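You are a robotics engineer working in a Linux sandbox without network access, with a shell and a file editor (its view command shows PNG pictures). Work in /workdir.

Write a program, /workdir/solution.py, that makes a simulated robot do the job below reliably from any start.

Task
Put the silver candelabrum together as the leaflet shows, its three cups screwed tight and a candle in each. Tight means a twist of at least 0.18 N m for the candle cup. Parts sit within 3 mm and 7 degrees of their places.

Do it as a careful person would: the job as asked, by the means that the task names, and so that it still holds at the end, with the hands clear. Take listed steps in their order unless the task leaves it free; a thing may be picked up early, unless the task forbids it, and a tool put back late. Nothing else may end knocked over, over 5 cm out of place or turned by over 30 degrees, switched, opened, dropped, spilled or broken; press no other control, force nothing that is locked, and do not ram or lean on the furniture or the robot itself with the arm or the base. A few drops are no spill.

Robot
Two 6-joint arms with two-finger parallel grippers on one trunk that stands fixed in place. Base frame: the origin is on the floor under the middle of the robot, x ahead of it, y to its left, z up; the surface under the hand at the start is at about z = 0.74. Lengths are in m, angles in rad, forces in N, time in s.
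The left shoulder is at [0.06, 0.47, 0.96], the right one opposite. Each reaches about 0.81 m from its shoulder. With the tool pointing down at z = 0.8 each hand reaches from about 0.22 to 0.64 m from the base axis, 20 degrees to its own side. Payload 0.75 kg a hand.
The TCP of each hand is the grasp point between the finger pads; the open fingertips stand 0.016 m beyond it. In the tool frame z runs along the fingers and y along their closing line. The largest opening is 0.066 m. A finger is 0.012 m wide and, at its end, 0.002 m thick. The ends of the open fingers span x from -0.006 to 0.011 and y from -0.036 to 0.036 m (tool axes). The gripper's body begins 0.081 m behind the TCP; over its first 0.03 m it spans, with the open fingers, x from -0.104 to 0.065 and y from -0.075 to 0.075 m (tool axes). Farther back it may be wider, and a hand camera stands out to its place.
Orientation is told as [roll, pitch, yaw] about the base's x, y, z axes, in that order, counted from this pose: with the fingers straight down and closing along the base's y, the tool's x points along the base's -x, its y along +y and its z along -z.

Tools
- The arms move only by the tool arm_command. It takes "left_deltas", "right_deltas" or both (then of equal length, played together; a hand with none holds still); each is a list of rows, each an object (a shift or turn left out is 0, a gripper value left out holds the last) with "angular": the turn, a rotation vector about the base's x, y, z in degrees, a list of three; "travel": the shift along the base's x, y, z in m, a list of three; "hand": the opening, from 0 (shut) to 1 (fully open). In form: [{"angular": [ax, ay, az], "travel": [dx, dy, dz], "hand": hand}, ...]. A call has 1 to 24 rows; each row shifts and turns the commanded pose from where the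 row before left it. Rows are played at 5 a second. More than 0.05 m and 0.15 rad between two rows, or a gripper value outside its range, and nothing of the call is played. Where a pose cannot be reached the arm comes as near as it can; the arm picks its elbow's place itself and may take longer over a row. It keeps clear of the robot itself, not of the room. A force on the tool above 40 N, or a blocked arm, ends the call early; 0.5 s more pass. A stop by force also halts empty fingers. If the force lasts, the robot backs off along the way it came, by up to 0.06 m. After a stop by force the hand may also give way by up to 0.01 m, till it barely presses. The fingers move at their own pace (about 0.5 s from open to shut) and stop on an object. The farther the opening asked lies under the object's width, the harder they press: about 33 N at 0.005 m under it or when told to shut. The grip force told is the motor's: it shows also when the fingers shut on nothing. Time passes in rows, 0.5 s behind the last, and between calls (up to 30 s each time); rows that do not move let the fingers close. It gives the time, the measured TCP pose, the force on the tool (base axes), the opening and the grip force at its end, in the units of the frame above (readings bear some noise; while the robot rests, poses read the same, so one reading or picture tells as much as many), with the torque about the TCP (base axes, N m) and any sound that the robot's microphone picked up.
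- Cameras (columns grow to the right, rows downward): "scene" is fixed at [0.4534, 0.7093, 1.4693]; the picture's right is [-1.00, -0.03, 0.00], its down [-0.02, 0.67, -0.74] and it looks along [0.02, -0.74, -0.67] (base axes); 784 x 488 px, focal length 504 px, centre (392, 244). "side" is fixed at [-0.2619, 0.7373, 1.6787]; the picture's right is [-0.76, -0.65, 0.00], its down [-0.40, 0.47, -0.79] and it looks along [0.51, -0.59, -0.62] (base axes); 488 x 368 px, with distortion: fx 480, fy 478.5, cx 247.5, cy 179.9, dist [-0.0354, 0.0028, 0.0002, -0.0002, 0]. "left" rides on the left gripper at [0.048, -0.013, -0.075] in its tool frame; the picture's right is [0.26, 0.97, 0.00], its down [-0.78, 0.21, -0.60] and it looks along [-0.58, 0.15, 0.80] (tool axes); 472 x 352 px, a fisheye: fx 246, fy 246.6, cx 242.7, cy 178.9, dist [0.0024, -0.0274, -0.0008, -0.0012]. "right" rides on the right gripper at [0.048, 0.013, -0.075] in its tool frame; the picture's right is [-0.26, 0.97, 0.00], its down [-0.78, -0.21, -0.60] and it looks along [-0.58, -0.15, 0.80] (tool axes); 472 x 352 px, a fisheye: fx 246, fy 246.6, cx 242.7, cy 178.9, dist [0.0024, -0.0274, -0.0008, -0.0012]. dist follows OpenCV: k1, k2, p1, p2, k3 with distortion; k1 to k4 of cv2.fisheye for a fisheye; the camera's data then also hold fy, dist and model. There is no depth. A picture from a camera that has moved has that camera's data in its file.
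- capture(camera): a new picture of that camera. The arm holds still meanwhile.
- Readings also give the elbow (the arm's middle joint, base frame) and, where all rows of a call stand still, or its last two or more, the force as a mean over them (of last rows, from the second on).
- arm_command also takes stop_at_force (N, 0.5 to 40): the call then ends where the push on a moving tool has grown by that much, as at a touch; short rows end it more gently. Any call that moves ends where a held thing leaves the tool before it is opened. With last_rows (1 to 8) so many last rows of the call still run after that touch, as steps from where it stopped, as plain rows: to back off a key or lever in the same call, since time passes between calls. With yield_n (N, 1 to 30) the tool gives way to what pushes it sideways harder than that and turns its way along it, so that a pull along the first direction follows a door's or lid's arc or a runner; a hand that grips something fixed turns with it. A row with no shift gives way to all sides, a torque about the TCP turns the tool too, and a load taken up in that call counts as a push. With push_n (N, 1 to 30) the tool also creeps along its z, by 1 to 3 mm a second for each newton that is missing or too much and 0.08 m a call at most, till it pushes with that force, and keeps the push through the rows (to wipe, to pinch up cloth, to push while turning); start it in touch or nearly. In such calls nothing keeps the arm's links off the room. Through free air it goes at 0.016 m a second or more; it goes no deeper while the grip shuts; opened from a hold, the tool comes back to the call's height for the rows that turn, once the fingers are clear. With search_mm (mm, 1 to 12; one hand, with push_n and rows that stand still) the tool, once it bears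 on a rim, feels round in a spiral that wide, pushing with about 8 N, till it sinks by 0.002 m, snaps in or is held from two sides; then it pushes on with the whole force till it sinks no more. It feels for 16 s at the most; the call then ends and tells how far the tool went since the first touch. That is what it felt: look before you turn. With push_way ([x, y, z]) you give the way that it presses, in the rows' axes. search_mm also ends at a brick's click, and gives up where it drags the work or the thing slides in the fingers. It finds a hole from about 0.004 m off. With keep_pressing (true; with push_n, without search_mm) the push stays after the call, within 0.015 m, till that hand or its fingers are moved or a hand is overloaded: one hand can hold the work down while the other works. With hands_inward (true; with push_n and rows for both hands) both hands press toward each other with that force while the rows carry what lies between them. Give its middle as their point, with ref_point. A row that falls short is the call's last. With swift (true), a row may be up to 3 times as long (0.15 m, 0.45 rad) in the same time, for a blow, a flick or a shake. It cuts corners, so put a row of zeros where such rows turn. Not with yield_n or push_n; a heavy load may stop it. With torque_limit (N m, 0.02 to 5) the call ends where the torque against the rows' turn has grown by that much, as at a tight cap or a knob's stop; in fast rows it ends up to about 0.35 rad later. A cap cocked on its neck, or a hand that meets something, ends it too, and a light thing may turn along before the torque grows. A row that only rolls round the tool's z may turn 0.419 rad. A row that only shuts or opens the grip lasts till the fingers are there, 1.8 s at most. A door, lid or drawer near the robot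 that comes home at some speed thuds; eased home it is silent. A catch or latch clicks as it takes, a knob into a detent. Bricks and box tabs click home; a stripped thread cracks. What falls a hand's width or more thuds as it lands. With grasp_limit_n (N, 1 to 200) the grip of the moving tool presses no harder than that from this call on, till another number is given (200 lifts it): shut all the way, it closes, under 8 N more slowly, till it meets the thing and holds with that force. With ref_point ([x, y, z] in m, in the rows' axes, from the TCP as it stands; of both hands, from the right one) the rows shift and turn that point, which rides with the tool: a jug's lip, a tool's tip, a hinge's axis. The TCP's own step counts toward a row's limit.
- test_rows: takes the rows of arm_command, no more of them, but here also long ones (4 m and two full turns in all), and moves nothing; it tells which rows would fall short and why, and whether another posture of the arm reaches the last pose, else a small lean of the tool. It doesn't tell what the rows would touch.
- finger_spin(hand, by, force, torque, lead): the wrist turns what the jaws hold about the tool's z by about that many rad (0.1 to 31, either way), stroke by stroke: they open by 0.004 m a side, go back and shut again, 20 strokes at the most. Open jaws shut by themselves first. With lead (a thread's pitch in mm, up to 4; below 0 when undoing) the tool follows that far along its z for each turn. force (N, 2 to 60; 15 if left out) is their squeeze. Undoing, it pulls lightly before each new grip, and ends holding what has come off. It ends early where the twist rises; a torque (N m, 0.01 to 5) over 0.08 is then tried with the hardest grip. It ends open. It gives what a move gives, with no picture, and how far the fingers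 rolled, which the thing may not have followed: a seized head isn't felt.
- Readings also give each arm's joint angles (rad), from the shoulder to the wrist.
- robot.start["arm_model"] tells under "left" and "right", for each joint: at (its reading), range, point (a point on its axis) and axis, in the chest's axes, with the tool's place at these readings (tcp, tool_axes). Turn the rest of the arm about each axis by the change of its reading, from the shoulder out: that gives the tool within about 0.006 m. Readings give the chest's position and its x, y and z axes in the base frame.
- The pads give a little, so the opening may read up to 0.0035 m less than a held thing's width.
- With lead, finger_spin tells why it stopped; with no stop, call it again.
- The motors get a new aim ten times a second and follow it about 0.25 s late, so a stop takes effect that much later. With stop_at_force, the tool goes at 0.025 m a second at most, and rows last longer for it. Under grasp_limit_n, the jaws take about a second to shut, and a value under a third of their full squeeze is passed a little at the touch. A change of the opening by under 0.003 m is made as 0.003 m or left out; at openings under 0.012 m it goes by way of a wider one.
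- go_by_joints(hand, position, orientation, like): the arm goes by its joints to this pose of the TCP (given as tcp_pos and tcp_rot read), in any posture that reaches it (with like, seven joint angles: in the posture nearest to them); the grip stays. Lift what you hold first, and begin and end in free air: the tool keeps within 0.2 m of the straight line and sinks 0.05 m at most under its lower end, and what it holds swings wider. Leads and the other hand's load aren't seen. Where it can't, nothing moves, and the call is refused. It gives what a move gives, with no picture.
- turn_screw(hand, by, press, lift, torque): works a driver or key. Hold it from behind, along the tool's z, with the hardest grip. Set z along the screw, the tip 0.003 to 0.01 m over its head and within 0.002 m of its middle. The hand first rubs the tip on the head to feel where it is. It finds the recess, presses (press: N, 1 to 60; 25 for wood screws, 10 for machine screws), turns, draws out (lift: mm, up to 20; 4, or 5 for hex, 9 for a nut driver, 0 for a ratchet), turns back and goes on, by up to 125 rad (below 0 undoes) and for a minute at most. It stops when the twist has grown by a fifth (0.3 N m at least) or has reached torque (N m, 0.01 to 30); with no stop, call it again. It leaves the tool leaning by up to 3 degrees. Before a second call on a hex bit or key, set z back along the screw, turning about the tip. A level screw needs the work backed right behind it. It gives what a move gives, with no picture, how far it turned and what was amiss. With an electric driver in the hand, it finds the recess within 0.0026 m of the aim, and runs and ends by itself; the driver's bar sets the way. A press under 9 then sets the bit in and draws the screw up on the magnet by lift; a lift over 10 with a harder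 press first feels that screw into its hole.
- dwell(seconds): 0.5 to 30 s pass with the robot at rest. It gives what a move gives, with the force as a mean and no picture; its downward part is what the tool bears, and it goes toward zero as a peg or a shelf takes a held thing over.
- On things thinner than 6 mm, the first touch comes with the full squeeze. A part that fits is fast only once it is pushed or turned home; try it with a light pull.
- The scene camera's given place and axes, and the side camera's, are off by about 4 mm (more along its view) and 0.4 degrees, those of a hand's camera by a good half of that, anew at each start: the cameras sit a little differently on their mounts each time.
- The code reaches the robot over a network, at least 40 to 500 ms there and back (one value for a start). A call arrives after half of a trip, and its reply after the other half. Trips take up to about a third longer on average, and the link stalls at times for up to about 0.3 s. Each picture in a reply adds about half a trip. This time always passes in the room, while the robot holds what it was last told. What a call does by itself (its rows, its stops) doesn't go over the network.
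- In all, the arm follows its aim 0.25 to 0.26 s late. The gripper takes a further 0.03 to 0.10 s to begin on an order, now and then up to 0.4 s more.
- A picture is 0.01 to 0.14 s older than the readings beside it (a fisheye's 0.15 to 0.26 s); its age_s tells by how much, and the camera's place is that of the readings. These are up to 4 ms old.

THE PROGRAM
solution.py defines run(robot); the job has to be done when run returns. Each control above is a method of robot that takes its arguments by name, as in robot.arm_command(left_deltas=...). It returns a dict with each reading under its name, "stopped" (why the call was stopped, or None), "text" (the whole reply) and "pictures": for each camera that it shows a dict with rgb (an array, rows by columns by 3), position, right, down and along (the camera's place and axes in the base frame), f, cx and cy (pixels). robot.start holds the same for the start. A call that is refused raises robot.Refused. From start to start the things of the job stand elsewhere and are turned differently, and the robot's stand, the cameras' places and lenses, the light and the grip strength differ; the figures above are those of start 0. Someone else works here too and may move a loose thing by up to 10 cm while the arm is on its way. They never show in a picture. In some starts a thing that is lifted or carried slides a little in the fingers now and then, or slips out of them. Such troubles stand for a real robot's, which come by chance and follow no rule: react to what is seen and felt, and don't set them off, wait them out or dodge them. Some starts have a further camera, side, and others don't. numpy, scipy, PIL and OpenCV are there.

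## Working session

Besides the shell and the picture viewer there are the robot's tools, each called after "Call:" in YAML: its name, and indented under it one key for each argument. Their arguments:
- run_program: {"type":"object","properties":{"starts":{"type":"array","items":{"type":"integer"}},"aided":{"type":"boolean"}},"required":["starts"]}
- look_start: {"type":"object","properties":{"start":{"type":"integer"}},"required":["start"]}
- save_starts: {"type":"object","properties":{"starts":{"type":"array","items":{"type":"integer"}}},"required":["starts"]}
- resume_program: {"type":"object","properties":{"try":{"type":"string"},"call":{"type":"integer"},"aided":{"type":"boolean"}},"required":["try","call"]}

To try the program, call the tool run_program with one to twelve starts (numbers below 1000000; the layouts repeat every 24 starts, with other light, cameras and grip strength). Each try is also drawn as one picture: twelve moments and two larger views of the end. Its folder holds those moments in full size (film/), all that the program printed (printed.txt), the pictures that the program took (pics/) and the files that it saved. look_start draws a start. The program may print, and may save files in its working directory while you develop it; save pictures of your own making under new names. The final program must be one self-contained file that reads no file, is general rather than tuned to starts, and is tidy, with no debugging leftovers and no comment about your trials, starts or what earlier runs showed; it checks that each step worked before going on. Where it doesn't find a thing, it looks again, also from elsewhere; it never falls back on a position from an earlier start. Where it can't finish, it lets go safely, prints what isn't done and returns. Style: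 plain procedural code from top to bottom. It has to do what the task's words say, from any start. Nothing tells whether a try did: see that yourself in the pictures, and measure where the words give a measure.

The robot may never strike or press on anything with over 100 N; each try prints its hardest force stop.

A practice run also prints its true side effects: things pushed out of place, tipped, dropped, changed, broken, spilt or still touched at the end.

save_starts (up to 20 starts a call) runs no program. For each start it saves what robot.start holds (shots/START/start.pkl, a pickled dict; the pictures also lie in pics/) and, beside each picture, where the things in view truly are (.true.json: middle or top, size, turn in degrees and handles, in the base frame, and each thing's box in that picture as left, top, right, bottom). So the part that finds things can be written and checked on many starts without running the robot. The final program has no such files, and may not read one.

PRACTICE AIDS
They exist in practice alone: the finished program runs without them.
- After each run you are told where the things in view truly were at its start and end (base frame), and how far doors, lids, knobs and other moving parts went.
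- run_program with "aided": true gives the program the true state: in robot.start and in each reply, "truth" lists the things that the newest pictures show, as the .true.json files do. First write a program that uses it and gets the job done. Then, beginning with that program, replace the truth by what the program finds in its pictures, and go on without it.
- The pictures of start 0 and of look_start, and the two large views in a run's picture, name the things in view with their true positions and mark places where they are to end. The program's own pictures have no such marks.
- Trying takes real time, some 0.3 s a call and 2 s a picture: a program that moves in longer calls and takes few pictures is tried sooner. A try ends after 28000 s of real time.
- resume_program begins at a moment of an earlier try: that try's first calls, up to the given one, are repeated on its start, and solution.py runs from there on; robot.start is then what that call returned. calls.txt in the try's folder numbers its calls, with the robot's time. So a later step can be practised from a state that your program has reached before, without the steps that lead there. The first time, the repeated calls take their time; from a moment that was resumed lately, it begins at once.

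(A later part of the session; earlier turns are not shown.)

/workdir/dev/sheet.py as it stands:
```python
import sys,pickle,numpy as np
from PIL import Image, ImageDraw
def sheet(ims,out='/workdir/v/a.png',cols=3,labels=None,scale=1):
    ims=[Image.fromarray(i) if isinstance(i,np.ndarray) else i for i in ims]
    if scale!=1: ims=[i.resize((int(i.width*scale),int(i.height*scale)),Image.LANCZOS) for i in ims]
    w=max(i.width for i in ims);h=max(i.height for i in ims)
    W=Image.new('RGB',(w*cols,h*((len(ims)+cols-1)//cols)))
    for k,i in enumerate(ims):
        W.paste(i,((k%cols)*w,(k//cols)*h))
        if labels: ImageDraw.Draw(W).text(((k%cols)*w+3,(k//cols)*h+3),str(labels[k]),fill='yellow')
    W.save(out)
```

View /workdir/v/a.png

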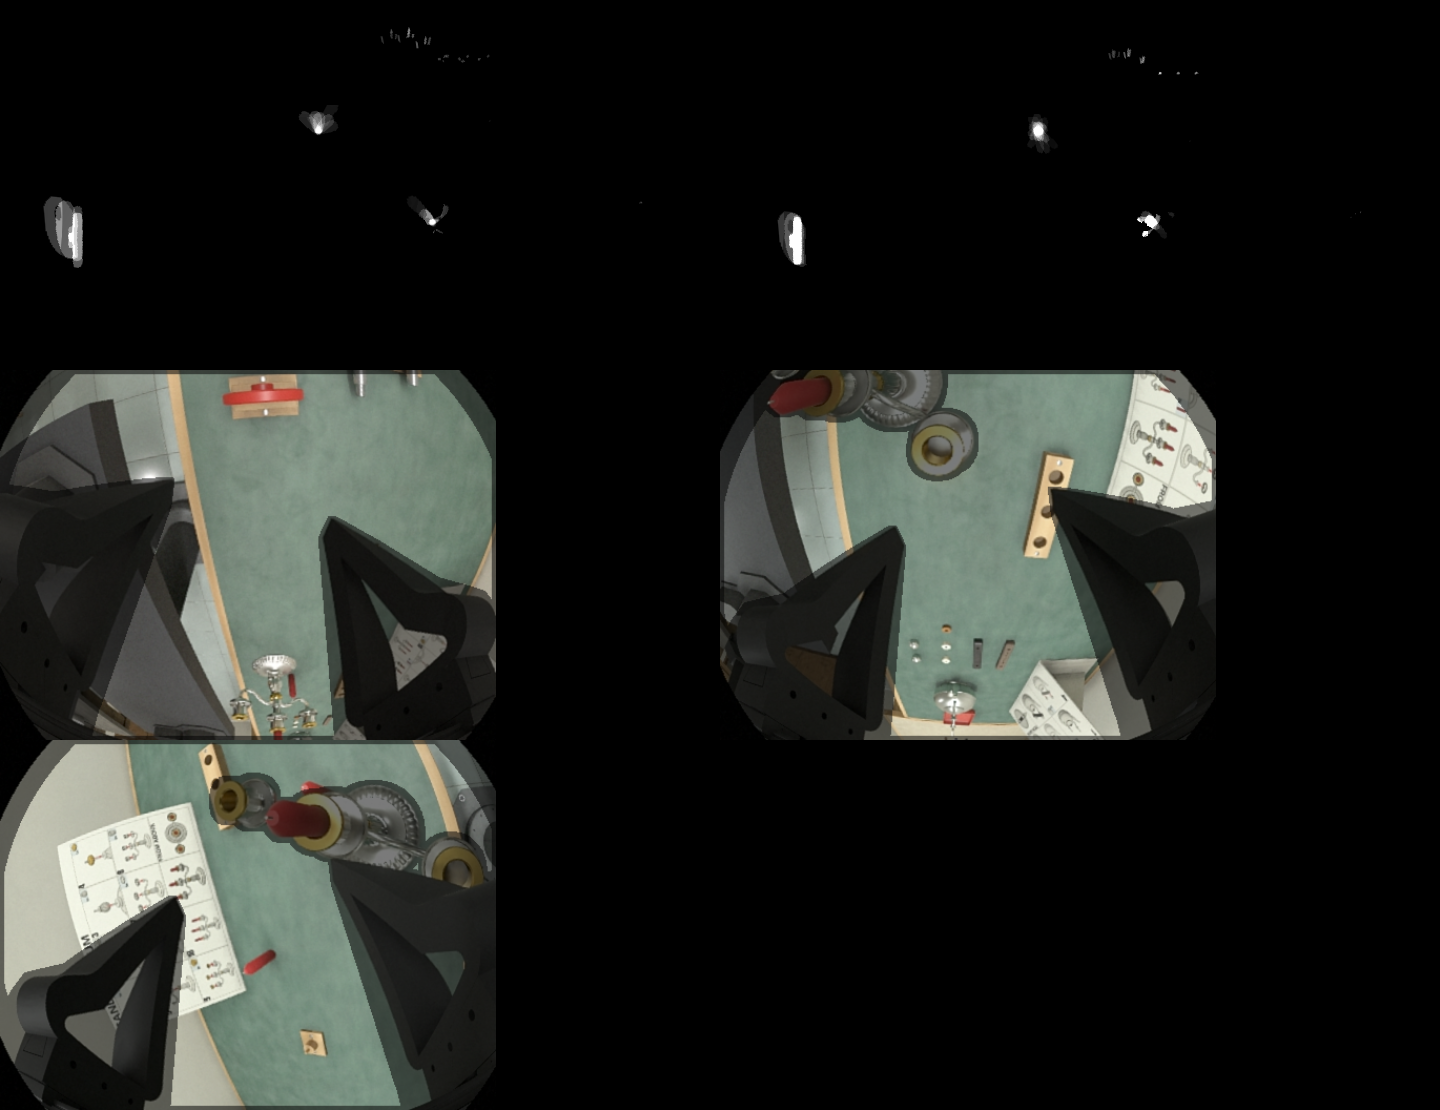

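```bash
cd /workdir; wc -l dev/src/*.py; cat /tmp/v3.py; cat dev/src/f_survey.py
```

```text
    50 dev/src/a_head.py
    75 dev/src/b_kin.py
   202 dev/src/c_move.py
    65 dev/src/d_see.py
    35 dev/src/dev_log.py
   217 dev/src/e_shape.py
   135 dev/src/f_survey.py
   187 dev/src/g_find.py
   164 dev/src/h_room.py
   403 dev/src/i_plan.py
   503 dev/src/j_act.py
   151 dev/src/k_main.py
  2187 total
exec(open('/workdir/dev/lib.py').read())
L=load_log('029_start56')
V=[log_view(L,i) for i,v in enumerate(L['views']) if 785<v['call']<=845]
built=[state['foot']]+[seated(*p) for p in state['done']]
B=[blanked(v,built) for v in V]
G=fuse(B,wax,CELL,LEVELS,0.33)[0]; G2=wax_grid(B)
for tilt in (0,):
  for match,(p,axes) in proposals(G2,'candle',tilt,16):
    part={'kind':'candle','p':p,'axes':axes}; near=best_views(B,middle(part))
    if len(near)>1: part=refit(near,refit(near,part,.005),.003)
    print(tilt,round(float(match),2),mm(p),len(near),round(part.get('share',-1),2))
p=np.array([.415,-.144,.74]); print(G[int((p[0]-CORNER[0])/CELL),int((p[1]-CORNER[1])/CELL)].round(2))
g=lambda a:cv2.cvtColor((top(a)*255).clip(0,255).astype(np.uint8),cv2.COLOR_GRAY2RGB)
near=sorted(V,key=lambda v:np.linalg.norm(v['origin']-[.4,.57,.74]))[:1]+sorted(B,key=lambda v:np.linalg.norm(v['origin']-p))[:2]
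sheet([g(G[...,0]),g(G[...,-2])]+[cv2.resize(gam(v['rgb']*(0.4+0.6*v['clear'][...,None])),(496,370)) for v in near],cols=2)

# ---------------------------------------------------------------- survey and calibration

# Poses of the left hand, mirrored for the right: x, y, z, then azimuth, lean and roll in degrees.
SURVEY = [(0.36, 0.22, 1.04, -80, 40, -120), (0.28, 0.48, 1.00, -20, 40, -120), (0.58, 0.44, 0.97, -50, 40, -120),
          (0.58, 0.24, 1.04, -80, 30, -120), (0.52, 0.20, 1.00, -50, 30, -120), (0.50, 0.04, 0.97, -90, 30, -120),
          (0.48, 0.14, 0.97, 70, 0, 0), (0.36, 0.04, 0.97, 40, 40, 120), (0.50, 0.20, 1.04, 60, 40, 120),
          (0.52, 0.16, 0.97, -80, 0, 0), (0.26, 0.02, 0.97, -20, 0, 0), (0.58, 0.44, 1.00, -60, 0, 0),
          (0.58, 0.50, 1.04, -100, 0, 0), (0.36, 0.52, 0.97, -110, 0, 0), (0.28, 0.52, 1.04, -90, 0, 0),
          (0.24, 0.34, 1.04, -30, 10, 0)]
SIDE = {"left": 1, "right": -1}


def parking(arm):
    return joints_for(arm, SHOULDER[arm] + [0.2, 0.06 * SIDE[arm], 0.1], DOWN)


def survey_joints(arm, pose):
    x, y, z, azimuth, lean, spin = pose
    side = SIDE[arm]
    return joints_for(arm, np.array([x, side * y, z]), attitude(*np.radians([side * azimuth, lean, side * spin])), 0.2)


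def survey(arm, offset):
    """Pictures of the table from all survey poses, each changed by an offset."""
    views = []
    for pose in SURVEY:
        q = survey_joints(arm, pose + offset)
        if q is not None:
            follow(arm, joint_line(arm, read_joints(arm), q), rest=2)
            views.append(take_view(arm))
    follow(arm, joint_line(arm, read_joints(arm), parking(arm)))
    return views


def plane(centre, half, step, z):
    """A level grid of points: rows run along x, columns along y."""
    xs, ys = (c + np.arange(-round(h / step), round(h / step) + 1) * step for c, h in zip(centre, half))
    return np.stack(np.meshgrid(xs, ys, [z], indexing="ij"), -1)[:, :, 0].astype(np.float32)


def learn_mat(arm, views):
    """The mat's colour in this arm's camera."""
    ground = plane((0.45, 0.0), (0.15, 0.5), 0.01, TABLE).reshape(-1, 3)
    colours = []
    for view in views:
        pixels = project(view, ground[np.linalg.norm(ground - view["origin"], axis=1) < 0.45])
        colours.append(sample(view["rgb"], pixels)[sample(view["clear"], pixels) > 0.99])
    colours = np.log(np.concatenate(colours) + 4)
    state["mat"][arm] = np.median(colours - colours[:, 1:2], axis=0) + np.median(colours[:, 1])


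def tints(view, colours):
    """How much redder, brighter and bluer than the mat some colours of a view are."""
    logs = np.log(colours + 4) - state["mat"][view["arm"]].astype(np.float32)
    return logs - logs[..., 1:2] * np.float32([1, 0, 1])


def bare_mat(view):
    red, bright, blue = np.moveaxis(tints(view, blurred(view, 0.7)), -1, 0)
    return (red < 0.11) & (np.abs(blue) < 0.14) & (bright > -0.8) & (bright < 0.6)


def grain(view, ground):
    """The mat's mottle as seen from straight above, and where it shows."""
    pixels = project(view, ground)
    mask = cv2.erode(cv2.medianBlur(bare_mat(view).astype(np.uint8), 5), np.ones((7, 7), np.uint8)) * view["clear"]
    drop = view["origin"][2] - TABLE
    shown = (sample(mask, pixels) > 0.99) & (np.linalg.norm(ground - view["origin"], axis=2) < 1.6 * drop)
    shown = shown.astype(np.float32)
    level = sample(np.log(view["rgb"].sum(2) + 10), pixels) * shown
    fine, coarse = (cv2.GaussianBlur(level, (0, 0), s) / (cv2.GaussianBlur(shown, (0, 0), s) + 1e-4) for s in (0.9, 3.5))
    shown = cv2.erode(shown, np.ones((5, 5), np.uint8)) > 0
    detail = (fine - coarse) * shown
    return np.tanh(detail / (2.5 * np.median(np.abs(detail[shown])) + 1e-6)) if shown.any() else detail, shown


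def best_shift(patch, around):
    scores = cv2.matchTemplate(around, patch, cv2.TM_CCORR)
    _, top, _, (j, i) = cv2.minMaxLoc(scores)
    if not (0 < i < len(scores) - 1 and 0 < j < len(scores) - 1):
        return None, 0.0
    under = around[i:i + len(patch), j:j + len(patch)]
    likeness = top / (np.sqrt((patch ** 2).sum() * (under ** 2).sum()) + 1e-9)
    lines = scores[i - 1:i + 2, j], scores[i, j - 1:j + 2]
    fine = np.array([0.5 * (a - c) / (a - 2 * b + c - 1e-9) for a, b, c in lines])
    return np.array([i, j]) + fine - len(scores) // 2, likeness


def mat_matches(views, half, search, step=0.0015):
    """Rays of two views that meet the same bit of mat."""
    ground = plane((0.48, 0.0), (0.33, 0.7), step, TABLE)
    grains = [grain(view, ground) for view in views]
    half, search = round(half / step), round(search / step)
    wide = half + search
    matches = []
    for i, j in itertools.product(*(range(wide, size - wide, round(1.4 * half)) for size in ground.shape[:2])):
        inner, outer = (np.s_[i - n:i + n + 1, j - n:j + n + 1] for n in (half, wide))
        seen = [k for k, (_, shown) in enumerate(grains) if shown[inner].mean() > 0.5]
        seen.sort(key=lambda k: np.linalg.norm(views[k]["origin"] - ground[i, j]))
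        for a, b in itertools.combinations(seen[:6], 2):
            shift, likeness = best_shift(grains[a][0][inner], grains[b][0][outer])
            if likeness > 0.25:
                ends = zip((a, b), (ground[i, j], ground[i, j] + spot(shift * step, 0)))
                matches.append(((a, b), [(p - views[k]["origin"]) @ views[k]["axes"] for k, p in ends], likeness))
    return tuple(np.array(column) for column in zip(*matches))


def calibrate(views):
    """Find each arm's errors from the mat's mottle, which every view has to show in the same place."""
    spread = np.tile(np.r_[[0.012] * 3, [0.04] * 3, 0.007, 0.007, [0.006] * 3, [0.004] * 3, [0.002] * 3], 2)

    def cameras(x):
        errors = dict(zip(ARMS, (x * spread).reshape(2, -1)))
        return [np.array(c) for c in zip(*(true_camera(v["arm"], v["q"], errors[v["arm"]]) for v in views))]

    def misses(x, pairs, rays):
        origins, axes = (c[pairs] for c in cameras(x))
        rays = np.einsum("npij,npj->npi", axes, rays)
        hits = origins[..., :2] + rays[..., :2] * (TABLE - origins[..., 2:]) / rays[..., 2:]
        return hits[:, 0] - hits[:, 1]

    x = np.zeros(len(spread))
    for half, search, noise in ((0.04, 0.045, 0.003), (0.036, 0.02, 0.002), (0.03, 0.007, 0.0012), (0.03, 0.004, 0.001)):
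        pairs, rays, likeness = mat_matches(views, half, search)
        for tolerance in np.geomspace(search, noise, 6):
            now = misses(x, pairs, rays)
            slopes = np.array([misses(x + 1e-3 * e, pairs, rays) - now for e in np.eye(len(x))]).reshape(len(x), -1) / 1e-3
            weights = np.repeat(likeness ** 2 / (noise * (1 + (now ** 2).sum(1) / tolerance ** 2)) ** 2, 2)
            x -= np.linalg.solve(slopes * weights @ slopes.T + np.eye(len(x)), slopes * weights @ now.ravel() + x)
        state["error"] = dict(zip(ARMS, (x * spread).reshape(2, -1)))
        for view, origin, axes in zip(views, *cameras(x)):
            view["origin"], view["axes"] = origin, axes
        note("calibrate", len(pairs), mm(np.percentile(np.linalg.norm(now, axis=1), [25, 50, 75])), np.median(likeness).round(2))  # dev
    return float(np.median(np.linalg.norm(now, axis=1)))
```

```bash
cd /workdir; cat dev/src/g_find.py; cat dev/lib.py
```

```text
# ---------------------------------------------------------------- finding things

CORNER = np.array([0.12, -0.72, TABLE])
EXTENT = np.array([0.74, 1.44])
CELL = 0.002
LEVELS = np.arange(0.002, 0.052, 0.003)
# The tilts of its axis, in degrees, at which each part can come to rest.
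RESTS = {"foot": (0,), "collar": (0, 90), "stem": (0, 100, 180), "knop": (0, 90), "branch": (90, 35, 70, 110, 145),
         "riser": (0, 90), "pan": (0, 180), "cup": (0, 86, 180), "nozzle": (0, 68, 180), "candle": (0, 90)}
GILT = ("knop", "nozzle")


def not_mat(view):
    return ~bare_mat(view)


def wax(view):
    return tints(view, blurred(view, 0.7))[..., 0] > 0.6


def fuse(views, shows, step, levels, reach):
    """For each cell of a grid over the table, the share of the views that show a certain colour there."""
    shape = (*np.round(EXTENT / step).astype(int), len(levels))
    votes, weights = np.zeros(shape, np.float32), np.zeros(shape, np.float32)
    for view in views:
        low, high = (np.clip(np.round((view["origin"] - CORNER + d)[:2] / step).astype(int), 0, shape[:2]) for d in (-reach, reach))
        xs, ys = (CORNER[k] + step * np.arange(low[k], high[k]) for k in (0, 1))
        cells = np.stack(np.meshgrid(xs, ys, TABLE + levels, indexing="ij"), -1).astype(np.float32)
        single = dict(view, origin=view["origin"].astype(np.float32), axes=view["axes"].astype(np.float32))
        marks = sample(np.dstack([shows(view) * view["clear"], view["clear"]]), project(single, cells))
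        rays = single["origin"] - cells
        weight = np.maximum(rays[..., 2], 0) / (rays ** 2).sum(-1) ** 1.5
        votes[low[0]:high[0], low[1]:high[1]] += weight * marks[..., 0]
        weights[low[0]:high[0], low[1]:high[1]] += weight * marks[..., 1]
    return votes / (weights + 1e-6), weights > 0


@functools.cache
def surface(kind):
    """Points all over a part, in its own axes."""
    if kind == "branch":
        line = np.insert(TUBE, 1, 0, axis=1)
        line = np.concatenate([np.linspace(a, b, 6) for a, b in zip(line, line[1:])])
        ball = TUBE_RADIUS * unit(np.array([c for c in itertools.product((-1, 0, 1), repeat=3) if any(c)]))
        half = np.concatenate([(line[:, None] + ball).reshape(-1, 3), surface("seat") + [SPAN, 0, 0]])
        return np.concatenate([surface("hub"), half, half * [-1, 1, 1]])
    corners = section(kind)
    rings = np.concatenate([np.linspace(a, b, int(np.linalg.norm(b - a) / 0.001) + 2) for a, b in zip(corners, corners[1:])])
    angles = [np.linspace(0, 2 * np.pi, int(r * 5000) + 4) for r, _ in rings]
    return np.concatenate([np.stack([r * np.cos(a), r * np.sin(a), z + 0 * a], 1) for (r, z), a in zip(rings, angles)])


def blanked(view, parts):
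    """A view with some parts blanked out."""
    pixels = project(view, np.concatenate([part["p"] + surface(part["kind"]) @ part["axes"].T for part in parts]))
    mask = np.ones(view["clear"].shape, np.uint8)
    columns, rows = np.clip(np.round(pixels).astype(int), 0, np.array(mask.shape[::-1]) - 1).T
    mask[rows, columns] = 0
    return dict(view, clear=view["clear"] * cv2.erode(mask, np.ones((9, 9), np.uint8)))


def resting(kind, xy, heading, tilt):
    """The pose of a part that rests on the table with its axis tilted toward a heading."""
    axes = rot_z(heading) @ rot_y(tilt) @ (rot_z(np.pi / 2) if kind == "branch" else np.eye(3))
    return spot(xy, TABLE - (surface(kind) @ axes[2]).min()), axes


def stencil(kind, heading, tilt):
    """Cells of the fused grid that lie on a resting part's upper side, and cells just beside it."""
    p, axes = resting(kind, (0, 0), heading, tilt)
    points = p + surface(kind) @ axes.T
    if tilt == 0 and kind in ("stem", "candle"):
        points = points[points[:, 2] > TABLE + 0.044]
    half = int(np.abs(points[:, :2]).max() / CELL) + 6
    heights = np.full((2 * half + 1,) * 2, -1.0)
    np.maximum.at(heights, tuple(np.round(points[:, :2] / CELL).astype(int).T + half), points[:, 2] - TABLE)
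    outside, nearest = ndimage.distance_transform_edt(heights < 0, return_indices=True)
    levels = np.abs(ndimage.grey_dilation(heights, 3)[tuple(nearest)][..., None] - 0.001 - LEVELS).argmin(2)
    groups = []
    for mask in (ndimage.binary_erosion(ndimage.binary_fill_holes(heights >= 0)), (outside > 1.1) & (outside < 3.1)):
        cells = np.c_[np.argwhere(mask) - half, levels[mask]]
        groups.append(cells[np.random.default_rng(0).permutation(len(cells))[:90]])
    return groups


def proposals(filled, kind, tilt, count):
    """The poses at which a resting part's stencil matches the fused grid best."""
    border = 70
    padded = np.pad(filled, ((border, border), (border, border), (0, 0)))
    cells = np.argwhere(ndimage.maximum_filter(filled.max(2) > 0.75, 3 if tilt % 180 == 0 else 9))
    cells = cells[(np.abs(CORNER[:2] + CELL * cells - [0.5, 0]) < [0.31, 0.66]).all(1)]
    cells = cells if tilt % 180 == 0 else cells[(cells % 2 == 0).all(1)]
    strides = np.array(padded.strides) // padded.itemsize
    bases = (cells + border) @ strides[:2]
    headings = np.radians([0] if tilt % 180 == 0 else np.arange(0, 360, 4 if kind == "branch" else 15))
    scores = []
    for heading in headings:
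        on, off = (padded.ravel()[bases[:, None] + group @ strides].mean(1) for group in stencil(kind, heading, np.radians(tilt)))
        scores.append(on - off)
    best, heading = np.max(scores, 0), headings[np.argmax(scores, 0)]
    found = []
    while len(found) < count and best.max() > 0.2:
        k = best.argmax()
        found.append((best[k], resting(kind, CORNER[:2] + CELL * cells[k], heading[k], np.radians(tilt))))
        best[np.linalg.norm(cells - cells[k], axis=1) * CELL < 0.014] = 0
    return found


def best_views(views, p, count=4):
    """The nearest views that show a point clear of the fingers."""
    seeing = [v for v in views if sample(v["clear"], project(v, p + 0.012 * np.r_[np.eye(3), -np.eye(3)])).min() > 0.99]
    return sorted(seeing, key=lambda v: np.linalg.norm(v["origin"] - p))[:count]


def colour_fits(views, part):
    points = part["p"] + surface(part["kind"])[::37] @ part["axes"].T
    points = points[points[:, 2] > np.median(points[:, 2])]
    red, _, blue = np.median(np.concatenate([tints(v, sample(v["rgb"], project(v, points))) for v in views]), axis=0)
    if part["kind"] == "candle":
        return red > 0.5
    return red < 0.5 and (blue < -0.02 if part["kind"] in GILT else blue > -0.06)


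def upright(part):
    return part["axes"][2, 2] > 0.98 and part["kind"] != "branch"


def middle(part):
    kind = part["kind"]
    return part["p"] + part["axes"][:, 2] * (0 if kind == "branch" else 0.015 if kind == "foot" else height(kind) / 2)


def resting_freedom(part):
    """How a part on the table is free to differ from its pose, and whether its flanks are needed to tell."""
    if part["kind"] == "branch":
        return loose([0.003, 0.003, 0.002], [0.1, 0.03, 0.03], part["axes"]), True
    if abs(part["axes"][2, 2]) > 0.98:
        return loose([0.003, 0.003, 0.0005]), part["kind"] == "stem" or not upright(part)
    across = unit(np.cross(UP, part["axes"][:, 2]))
    return loose([0.003, 0.003, 0.0007], [0, 0.06, 0.15], np.c_[np.cross(across, UP), across, UP], middle(part) - part["p"]), True


def refit(views, part, slack):
    """Fit a part that rests on the table. Returns it with the share of its outline that the views confirm."""
    freedom, flanks = resting_freedom(part)
    (p, axes), share, count = fit(views, part["kind"], (part["p"], part["axes"]), freedom, slack, flanks)
    return dict(part, p=p, axes=axes, share=share if count > 15 else 0.0)


def overlap(a, b):
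    """Whether two finds are so close that they have to be the same thing."""
    return gap(middle(a), middle(b)) < 0.6 * sum(radius("hub" if p["kind"] == "branch" else p["kind"]) for p in (a, b))


def wax_grid(views):
    """The fused grid of red, without red things that are too broad for a candle."""
    grid = fuse(views, wax, CELL, LEVELS, 0.33)[0]
    broad = ndimage.binary_opening(grid[..., 0] > 0.6, iterations=9)
    return grid * ~ndimage.binary_dilation(broad, iterations=14)[..., None]


def find_parts(views, wanted, least):
    """The best matches on the table for so many parts of each kind, each with at least some share confirmed.

    Unusual rests are tried only for kinds that are still missing.
    """
    metal, red = fuse(views, not_mat, CELL, LEVELS, 0.33)[0], wax_grid(views) if "candle" in wanted else None
    finds, chosen = [], []
    for stage in range(5):
        for kind, count in wanted.items():
            sure = sum(p["kind"] == kind and p["share"] > 0.48 for p in chosen)
            for tilt in RESTS[kind][stage:stage + 1] if sure < count else ():
                tries = 4 if kind in ("foot", "branch") else 12 + 2 * count
                for match, (p, axes) in proposals(red if kind == "candle" else metal, kind, tilt, tries):
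                    part = {"kind": kind, "p": p, "axes": axes}
                    near = best_views(views, middle(part), 6 if kind == "branch" else 4)
                    if len(near) > 1:
                        part = refit(near, refit(near, part, 0.005), 0.003)
                        part["merit"] = part["share"] + 0.5 * match - 0.3 * (not colour_fits(near, part))
                        finds.append(part)
        chosen = []
        for part in sorted(finds, key=lambda p: -p["merit"]):
            room = sum(p["kind"] == part["kind"] for p in chosen) < wanted[part["kind"]]
            if room and min(part["share"], part["merit"] - 0.29) > least and not any(overlap(part, p) for p in chosen):
                chosen.append(part)
    return chosen
import sys,pickle,json,glob
sys.path.insert(0,'/workdir/dev')
for f in ('a_head','b_kin','c_move','d_see','e_shape','f_survey','g_find','h_room','i_plan','j_act','k_main'): exec(open(f'/workdir/dev/src/{f}.py').read())
import vis
from sheet import sheet
np.set_printoptions(precision=4, suppress=True, linewidth=200)
CAL=pickle.load(open('/workdir/dev/cal.pkl','rb'))
def truecam(l,s):
    c=vis.camera(l['pic']); h=l['cam']
    if h in ARMS:
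        state['reply']=l['r']; q=read_joints(h); c['o'],c['R']=true_camera(h,q,CAL[s,h]); c['q']=q
    return c
def ortho(c,o,u,v,nu,nv,res):
    a,b=np.meshgrid((np.arange(nu)-nu/2+.5)*res,(nv/2-.5-np.arange(nv))*res)
    P=o+a[...,None]*u+b[...,None]*v
    return np.clip(vis.sample(c['img'],vis.project(c,P)),0,255).astype(np.uint8)
def grid(im,res,step=0.01):
    im=im.copy(); nv,nu=im.shape[:2]; k=step/res
    for i in range(-40,41):
        for j in range(-40,41):
            x,y=int(round(nu/2+i*k)),int(round(nv/2+j*k))
            if 0<=x<nu and 0<=y<nv: cv2.circle(im,(x,y),2 if i%5==0 and j%5==0 else 1,(255,0,255) if i and j else (0,255,255),-1)
    return im
def note(*a): print(*a)
def mm(v): return np.round(np.asarray(v) * 1000, 1)
def view_of(l):
    state['reply']=l['r']; return make_view(l['cam'],l['pic'])
def use_cal(s): state['error']={h:CAL[s,h].copy() for h in ARMS}
def overlay(view,kind,pose,flanks=True,size=220,half=None):
    pts,_,_=visible_edges(view,kind,*pose,flanks)
    if not len(pts): return np.zeros((size,size,3),np.uint8)
    uv=project(view,pose[0]+pts@pose[1].T); c=(uv.max(0)+uv.min(0))/2; h=half or max((uv.max(0)-uv.min(0)).max()*0.65,12); k=size/(2*h)
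    M=np.array([[k,0,size/2-k*c[0]],[0,k,size/2-k*c[1]]]); im=cv2.warpAffine(np.clip(255*(view['rgb']/255)**.8,0,255).astype(np.uint8),M,(size,size),flags=cv2.INTER_CUBIC)
    for u in uv@M[:,:2].T+M[:,2]: cv2.circle(im,(int(u[0]*4),int(u[1]*4)),4,(255,0,255),-1,cv2.LINE_AA,2)
    return im
def load_survey(run,cal=None):
    L=pickle.load(open(f'/workdir/runs/{run}/log.pkl','rb')); state['mat']={}
    state['error']=cal or {h:np.zeros(17) for h in ARMS}
    V=[view_of(l) for l in L if l['cam'] in ARMS][:32]
    for h in ARMS: learn_mat(h,[v for v in V if v['arm']==h])
    T={}
    for l in L[:33]:
        for t in l['truth'] or []: T.setdefault((t['name'],tuple(t['centre'])),t)
    return V,list(T.values())
def kind_of(t): return [k for k in list(SECTION)+['branch'] if k in t['name'].split()[-1]][0] if t['name'].split()[-1] in list(SECTION)+['branch'] else None
CAL2=pickle.load(open('/workdir/dev/cal2.pkl','rb'))
def cal_survey(s): return load_survey(f'012_start{s}',{h:CAL2[s,h].copy() for h in ARMS})
def top(a): return np.ascontiguousarray(a[::-1,::-1])
def load_log(run):
    L=pickle.load(open(f'/workdir/runs/{run}/log.pkl','rb')); state.update(L.get('state',{})); return L
def log_view(L,i,rec=None):
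    v=L['views'][i]; view=dict(v,rgb=cv2.imdecode(v['png'],1))
    view['origin'],view['axes']=true_camera(v['arm'],v['q']); view['clear']=clear_of_fingers(view,v['width'])
    if rec: view['origin'],view['axes']=rec[1],rec[2]; view['clear']=np.unpackbits(rec[3]).reshape(352,472).astype(np.float32)
    return view
def gam(a): return np.clip(255*(np.asarray(a)/255)**.8,0,255).astype(np.uint8)
def fit_views(L,f): return [log_view(L,r[0],r) for r in f['views']]
def show_fits(L,a,b,size=300):
    ims=[];names=[]
    for f in L['fits']:
        if a<=f['call']<=b:
            for v in fit_views(L,f): ims.append(overlay(v,f['kind'],f['pose'],size=size)); names.append('%d %s %s %.2f'%(f['call'],f['who'][0][:8],f['kind'],f['share']))
    return ims,names
def show_views(L,a,b,cols=3,scale=1):
    ids=[i for i,v in enumerate(L['views']) if a<=v['call']<=b]
    sheet([gam(log_view(L,i)['rgb']) for i in ids],labels=[L['views'][i]['call'] for i in ids],cols=cols,scale=scale)
def keep(*a): pass
def checkpoint(): pass
```

```bash
cd /workdir; cat dev/src/a_head.py dev/src/h_room.py dev/src/k_main.py
```

```text
"""Put the silver candelabrum together with two soft arms, three cameras and no depth."""
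import functools
import itertools
from collections import Counter

import cv2
import numpy as np
from scipy import ndimage
from scipy.optimize import least_squares
from scipy.spatial.transform import Rotation

ARMS = ("left", "right")
TABLE = 0.74
UP = np.array([0.0, 0.0, 1.0])
state = {}


def unit(v):
    return v / (np.linalg.norm(v, axis=-1, keepdims=True) + 1e-12)


def turn(vector):
    return Rotation.from_rotvec(vector).as_matrix()


def turn_between(before, after):
    return Rotation.from_matrix(after @ before.T).as_rotvec()


def rot_y(a):
    c, s = np.cos(a), np.sin(a)
    return np.array([[c, 0, s], [0, 1, 0], [-s, 0, c]])


def rot_z(a):
    c, s = np.cos(a), np.sin(a)
    return np.array([[c, -s, 0], [s, c, 0], [0, 0, 1]])


def spot(xy, z):
    return np.array([xy[0], xy[1], z])


def gap(a, b):
    return float(np.hypot(a[0] - b[0], a[1] - b[1]))


def other(arm):
    return "left" if arm == "right" else "right"


# ---------------------------------------------------------------- room to move

VOXEL = 0.006
HEIGHTS = np.arange(50) * VOXEL
LEAFLET_SLOPE = 2.0
RACK_HEIGHT = 0.024
NO_POSTS = np.zeros((0, 5))


def box(xs, ys, zs, step=0.016):
    """Points on the faces of a box."""
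    grid = np.stack(np.meshgrid(*(np.linspace(a, b, int((b - a) / step) + 2) for a, b in (xs, ys, zs))), -1).reshape(-1, 3)
    return grid[((grid == grid.min(0)) | (grid == grid.max(0))).any(1)]


BODY = np.concatenate([box((0.03, 0.063), (-0.033, 0.033), (-0.1, -0.063)), box((-0.03, 0.03), (-0.074, 0.074), (-0.11, -0.08)),
                       box((-0.104, -0.03), (-0.028, 0.028), (-0.14, -0.082)),
                       box((-0.036, 0.036), (-0.036, 0.036), (-0.24, -0.11), 0.025)])
FINGER = np.concatenate([np.linspace(FINGER_TIP[:4], FINGER_TIP[4:8], 8).reshape(-1, 3),
                         np.linspace(KNUCKLE[:4], KNUCKLE[8:], 4).reshape(-1, 3)])


def posts(part):
    """Upright cylinders that enclose a part, as rows of x, y, radius, bottom and top."""
    kind, p, axes = part["kind"], part["p"], part["axes"]
    if kind == "foot":
        return np.array([[*p[:2], r, p[2], p[2] + h] for r, h in ((0.0623, 0.008), (0.045, 0.026), (0.003, height(kind)))])
    if kind == "branch":
        half = [(x, 0, z, 0.005) for x, z in TUBE] + [(SPAN, 0, 0.006, 0.011), (SPAN, 0, 0.021, 0.004)]
        balls = np.r_[half, half * np.array([-1, 1, 1, 1]), [(0, 0, 0, 0.0115)]]
    elif abs(axes[2, 2]) > 0.98:
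        return np.array([[*p[:2], radius(kind), *sorted([p[2], p[2] + axes[2, 2] * height(kind)])]])
    else:
        balls = np.array([(0, 0, z, radius(kind)) for z in np.linspace(0.2, 0.8, 4) * height(kind)])
    centres, r = p + balls[:, :3] @ axes.T, balls[:, 3]
    return np.c_[centres[:, :2], r, centres[:, 2] - r, centres[:, 2] + r]


def all_posts(parts):
    return np.concatenate([NO_POSTS] + [posts(part) for part in parts])


def map_room(views, parts):
    """Distances to everything that is no part of the job, and on the mat to its edge and to what stands on it."""
    filled, seen = fuse(views, not_mat, VOXEL, HEIGHTS + 0.002, 0.45)
    cells = CORNER[:2] + VOXEL * np.stack(np.indices(filled.shape[:2]), -1)
    labels, _ = ndimage.label(ndimage.binary_opening((filled[..., 0] < 0.3) & seen[..., 0], iterations=2))
    mat = np.argwhere(labels == np.bincount(labels[labels > 0]).argmax())
    on_mat = cv2.fillConvexPoly(np.zeros(labels.shape, np.uint8), cv2.convexHull(mat[:, ::-1].astype(np.int32)), 1) > 0
    standing = (filled > 0.8) & (np.cumsum(filled, 2) > 0.78 * np.arange(1, len(HEIGHTS) + 1))
    tops = np.where(standing, HEIGHTS, -1.0).max(2)
    for x, y, r, _, _ in all_posts(parts):
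        tops[np.linalg.norm(cells - [x, y], axis=2) < r + 0.009] = -1
    tops = ndimage.grey_opening(tops, 2)
    labels, _ = ndimage.label(tops > 0.01)
    for label, (xs, ys) in enumerate(ndimage.find_objects(labels), 1):
        depth, length, thing = VOXEL * (xs.stop - xs.start), VOXEL * (ys.stop - ys.start), labels == label
        if CORNER[0] + VOXEL * xs.start > 0.58 and length > 0.25:
            tops[thing] = np.minimum(tops, 0.02 + LEAFLET_SLOPE * VOXEL * np.cumsum(thing, 0))[thing]
        elif 0.12 < length < 0.21 and depth < 0.075:
            tops[thing] = np.minimum(tops[thing], RACK_HEIGHT)
    tops[~on_mat & (cells[..., 0] < 0.4)] = 0.006
    tops[cells[..., 0] < 0.18] = 0.096
    solid_cells = HEIGHTS <= tops[..., None] + 1e-6
    state["room"] = (ndimage.distance_transform_edt(~solid_cells) - ndimage.distance_transform_edt(solid_cells)) * VOXEL - 0.003
    state["floor"] = ndimage.distance_transform_edt(on_mat & (tops < 0)) * VOXEL
    state["tops"] = tops  # dev


def floor_room(spots):
    return ndimage.map_coordinates(state["floor"], (np.atleast_2d(spots)[:, :2] - CORNER[:2]).T / VOXEL, order=1)


def from_fixed(points):
    inside = ndimage.map_coordinates(state["room"], (points - CORNER).T / VOXEL, order=1, mode="nearest")
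    return inside + np.maximum(points[:, 2] - TABLE - HEIGHTS[-1], 0)


def from_posts(points, obstacles, limit=0.04):
    """From each point to the nearest post, below zero inside it."""
    low, high = points.min(0) - limit, points.max(0) + limit
    reach = obstacles[:, 2:3]
    near = ((obstacles[:, :2] + reach > low[:2]) & (obstacles[:, :2] - reach < high[:2])).all(1) & (obstacles[:, 4] > low[2])
    x, y, r, bottom, top = obstacles[near].T[..., None]
    beside = np.hypot(points[:, 0] - x, points[:, 1] - y) - r
    above = np.maximum(points[:, 2] - top, bottom - points[:, 2])
    apart = np.hypot(np.maximum(beside, 0), np.maximum(above, 0)) + np.minimum(np.maximum(beside, above), 0)
    return apart.min(0, initial=limit)


def as_held(arm, held, q=None):
    """The held part as it is in the room."""
    p, axes = true_pose(arm, read_joints(arm) if q is None else q)
    return {"kind": held["kind"], "p": p + axes @ held["p"], "axes": axes @ held["axes"]}


def in_tool(held):
    """A sample of a held part's points."""
    points = surface(held["kind"])
    return held["p"] + points[::len(points) // (200 if held["kind"] == "branch" else 70)] @ held["axes"].T


def clearance(arm, postures, width, obstacles, held=None):
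    """The least room that an arm, and what it holds, has in these postures.

    The map overstates fixed things, so a finger inside its outskirts counts as cramped, not as blocked.
    """
    finger = FINGER + [0, width / 2, 0]
    points = np.concatenate([BODY, finger, finger * [1, -1, 1]] + ([in_tool(held)] if held else []))
    body = np.arange(len(points)) < len(BODY)
    least = 0.04
    for q in postures:
        p, axes = true_pose(arm, q)
        placed = p + points @ axes.T
        fixed, heights = from_fixed(placed), placed[:, 2] - TABLE
        fixed = np.where(body, np.minimum(fixed, heights - 0.005), np.minimum(np.maximum(fixed, 0.005 + fixed / 6), 10 * heights))
        forearm = np.linspace(*links(arm, q)[:2], 12)
        least = min(least, fixed.min(), (from_posts(placed, obstacles) - 0.005 * body).min(),
                    np.minimum(from_fixed(forearm), from_posts(forearm, obstacles, 0.08)).min() - 0.04)
    return float(least)


def raised(arm, q, rise):
    """Joint readings with the tool higher: straight up if the arm can, else by tipping it at the shoulder."""
    p, axes = true_pose(arm, q)
    higher = joints_for(arm, p + UP * rise, axes, 0.03)
    if higher is not None and np.abs(higher - q).max() < 0.9:
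        return higher
    return q - np.array([0, rise / max(gap(p, SHOULDER[arm]), 0.25), 0, 0, 0, 0])


def backed(arm, q, distance):
    """Joint readings with the tool drawn back along its fingers, if the arm can."""
    p, axes = true_pose(arm, q)
    back = joints_for(arm, p - distance * axes[:, 2], axes, 0.03)
    return back if back is not None and np.abs(back - q).max() < 0.9 else q


def route(arm, start, goal, width, obstacles, held=None):
    """Corners of a joint path that rises as little as it must to keep clear of things; None if there is no such path.

    Under an overhang it goes out or in along the fingers.
    """
    @functools.cache
    def room(a, b):
        a, b = np.array(a), np.array(b)
        count = int(np.abs((b - a) * [30, 30, 20, 8, 12, 8]).max()) + 2
        return clearance(arm, np.linspace(a, b, count), width, obstacles, held)

    def moved(how, q, distance):
        return tuple(how(arm, np.array(q), distance)) if distance else q

    start, goal = tuple(start), tuple(goal)
    leaving, arriving = (min(room(q, q) - 0.003, 0.012) for q in (start, goal))
    rises = sorted(itertools.product((0, 0.03, 0.06, 0.1, 0.15, 0.2, 0.26), repeat=2), key=lambda r: r[0] + r[1] + max(r))
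    for (out, into), margin, (up, down) in itertools.product(itertools.product((0, 0.1), repeat=2), (0.02, 0.008), rises):
        first, last = moved(backed, start, out), moved(backed, goal, into)
        a, b = moved(raised, first, up), moved(raised, last, down)
        legs = ((start, first, leaving), (last, goal, arriving), (first, a, leaving), (b, last, arriving),
                (a, a, margin), (b, b, margin), (a, b, margin))
        if all(room(here, there) >= needed for here, there, needed in legs):
            return [np.array(q) for q in dict.fromkeys((start, first, a, b, last, goal))]
    return None

# ---------------------------------------------------------------- the job

def places_left():
    return [(kind, index) for kind in ORDER for index in sockets(kind) if (kind, index) not in state["done"]]


def take_stock(views, foot, least):
    """Take over where the foot and the mounted branch now are, and find the loose parts. Returns the missing kinds."""
    site = spot(foot["p"], TABLE)
    state["foot"] = dict(foot, p=site)
    if "heading" in state:
        set_sockets(site, state["heading"])
    if ("branch", 0) in state["done"] + [state["unsure"]]:
        set_sockets(site, find_heading(best_views(views, site + UP * SEAT["branch"], 6))[0])
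    wanted, built = Counter(kind for kind, _ in places_left()), [state["foot"]] + [seated(*place) for place in state["done"]]
    state["loose"] = find_parts([blanked(view, built) for view in views], wanted, least)
    note("found", [(p["kind"], mm(p["p"])[:2].tolist(), round(float(p["axes"][2, 2]), 2), round(p["share"], 2)) for p in state["loose"] + [foot]])  # dev
    return list((wanted - Counter(part["kind"] for part in state["loose"])).elements())


def look_around():
    """Survey the table and find the foot and the loose parts; what is missing is looked for again from elsewhere.

    A part that was last put on its socket counts as mounted if it shows there, or if it is nowhere on the table.
    """
    unsure, views, missing = state["unsure"], [], None
    tallest = max((seated(*place)["p"][2] + height(place[0]) for place in state["done"] + [unsure]
                   if place and place[0] != "branch"), default=0.0)
    for offset, least in (((0, 0, 0, 0, 0, 0), 0.33), ((-0.02, 0.04, 0.01, 15, 0, 0), 0.3), ((-0.01, 0.07, 0.02, -15, 0, 0), 0.27)):
        for arm in ARMS:
            views += survey(arm, np.array(offset) + [0, 0, max(tallest - 0.925, 0.0), 0, 0, 0])
        if not state["mat"]:
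            for arm in ARMS:
                learn_mat(arm, [view for view in views if view["arm"] == arm])
            calibrate(views)
        for foot in find_parts(views, {"foot": 1}, least):
            missing = take_stock(views, foot, least)
        if missing == [] or unsure and missing == [unsure[0]] and on_seat(best_views(views, seated(*unsure)["p"], 6), *unsure):
            break
    if missing is None:
        raise RuntimeError("the foot isn't to be seen")
    if unsure and unsure[0] in missing:
        state["done"].append(unsure)
    state["unsure"] = None
    if "room" not in state:
        map_room(views, state["loose"] + [state["foot"]])


def set_up_foot():
    """Slide the foot to a building site; it is too heavy to lift at arm's length."""
    choose_site()
    note("site", mm(state["sockets"][0]), np.degrees(state["heading"]), state["busy"])  # dev
    for _ in range(14):
        if gap(state["foot"]["p"], state["sockets"][0]) < 0.025:
            set_sockets(state["foot"]["p"], state["heading"])
            return
        move = next_slide(state["foot"])
        if move is None:
            break
        move_part(*move)
    raise RuntimeError("the foot's way to the building site can't be cleared")


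def clear_site():
    """Move the parts that are needed later out from under where the branch will be."""
    for _ in range(10):
        near = [p for p in state["loose"] if p["kind"] in ORDER[4:] and gap(p["p"], state["sockets"][0]) < SWEEP]
        move = next(filter(None, (next_relay(part, 0) for part in near)), None)
        if move is None:
            break
        move_part(*move)


def lay_out(kind):
    """Move the parts of a kind that can't go straight to their sockets to where they can. Returns the pairing."""
    for _ in range(8):
        pairs = assignment(kind)
        moves = (next_relay(part, index) or kind == "branch" and next_slide(part)
                 for part, index, plan in pairs if plan["total"] == np.inf)
        move = next(filter(None, moves), None)
        if move is None:
            return pairs
        move_part(*move)
    return assignment(kind)


def assemble():
    """Mount what is left, in the leaflet's order."""
    for index in sockets("cup"):
        if ("cup", index) in state["done"] and index not in state["tight"]:
            retighten(index)
    square_up()
    if ("branch", 0) not in state["done"]:
        clear_site()
    for kind in dict.fromkeys(kind for kind, _ in places_left()):
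        lay_out(kind)
    for kind, _ in places_left():
        pairs = lay_out(kind)
        if not pairs or pairs[0][2]["total"] == np.inf:
            raise RuntimeError("a " + kind + " is missing or out of reach")
        mount(*pairs[0])
        square_up()


def free_hand(arm):
    """Put back what a hand holds, or else loosen its fingers."""
    pick, state["holding"] = state["holding"], None
    if pick and opening(arm) > 0.005:
        pick["width"], lowest = opening(arm), carried(arm, pick["held"]["p"])[2]
        rise_to(arm, tool(arm)[0][2] + max(TABLE + ROD_TOP + 0.04 - lowest, 0.03))
        set_down(pick, *pick["source"])
    else:
        set_fingers(arm, max(opening(arm), min(state["open"], opening(arm) + 0.02)), 200)


def make_safe():
    """After a mishap: put back what is held, free the fingers and park."""
    for arm in ARMS:
        take_over(arm)
    for arm in sorted(ARMS, key=lambda a: not state["holding"] or state["holding"]["arm"] != a):
        if np.abs(read_joints(arm) - parking(arm)).max() > 0.1:
            free_hand(arm)
            rise_to(arm, tool(arm)[0][2] + 0.06)
            rise_to(arm, 1.0)
            follow(arm, joint_line(arm, read_joints(arm), parking(arm)), OPEN)


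def run(robot):
    state.clear()
    state.update(robot=robot, reply=robot.start, aim={}, mat={}, error={arm: np.zeros(17) for arm in ARMS},
                 pull={arm: np.array([STICTION, -STICTION]) for arm in ARMS}, holding=None, open=OPEN,
                 done=[], unsure=None, tight=set(), doubted=[], tried=[])
    for _ in range(12):
        try:
            make_safe()
            look_around()
            if not state["done"]:
                set_up_foot()
            assemble()
            for arm in ARMS:
                park(arm)
            return
        except (RuntimeError, robot.Refused) as mishap:
            print("Starting over:", mishap)
            note("MISHAP", traceback.format_exc())  # dev
    try:
        make_safe()
    except (RuntimeError, robot.Refused) as mishap:
        print("The hands aren't parked:", mishap)
    print("Not mounted:", [kind for kind, _ in places_left()], "- cups not tight:", 3 - len(state["tight"]))
```

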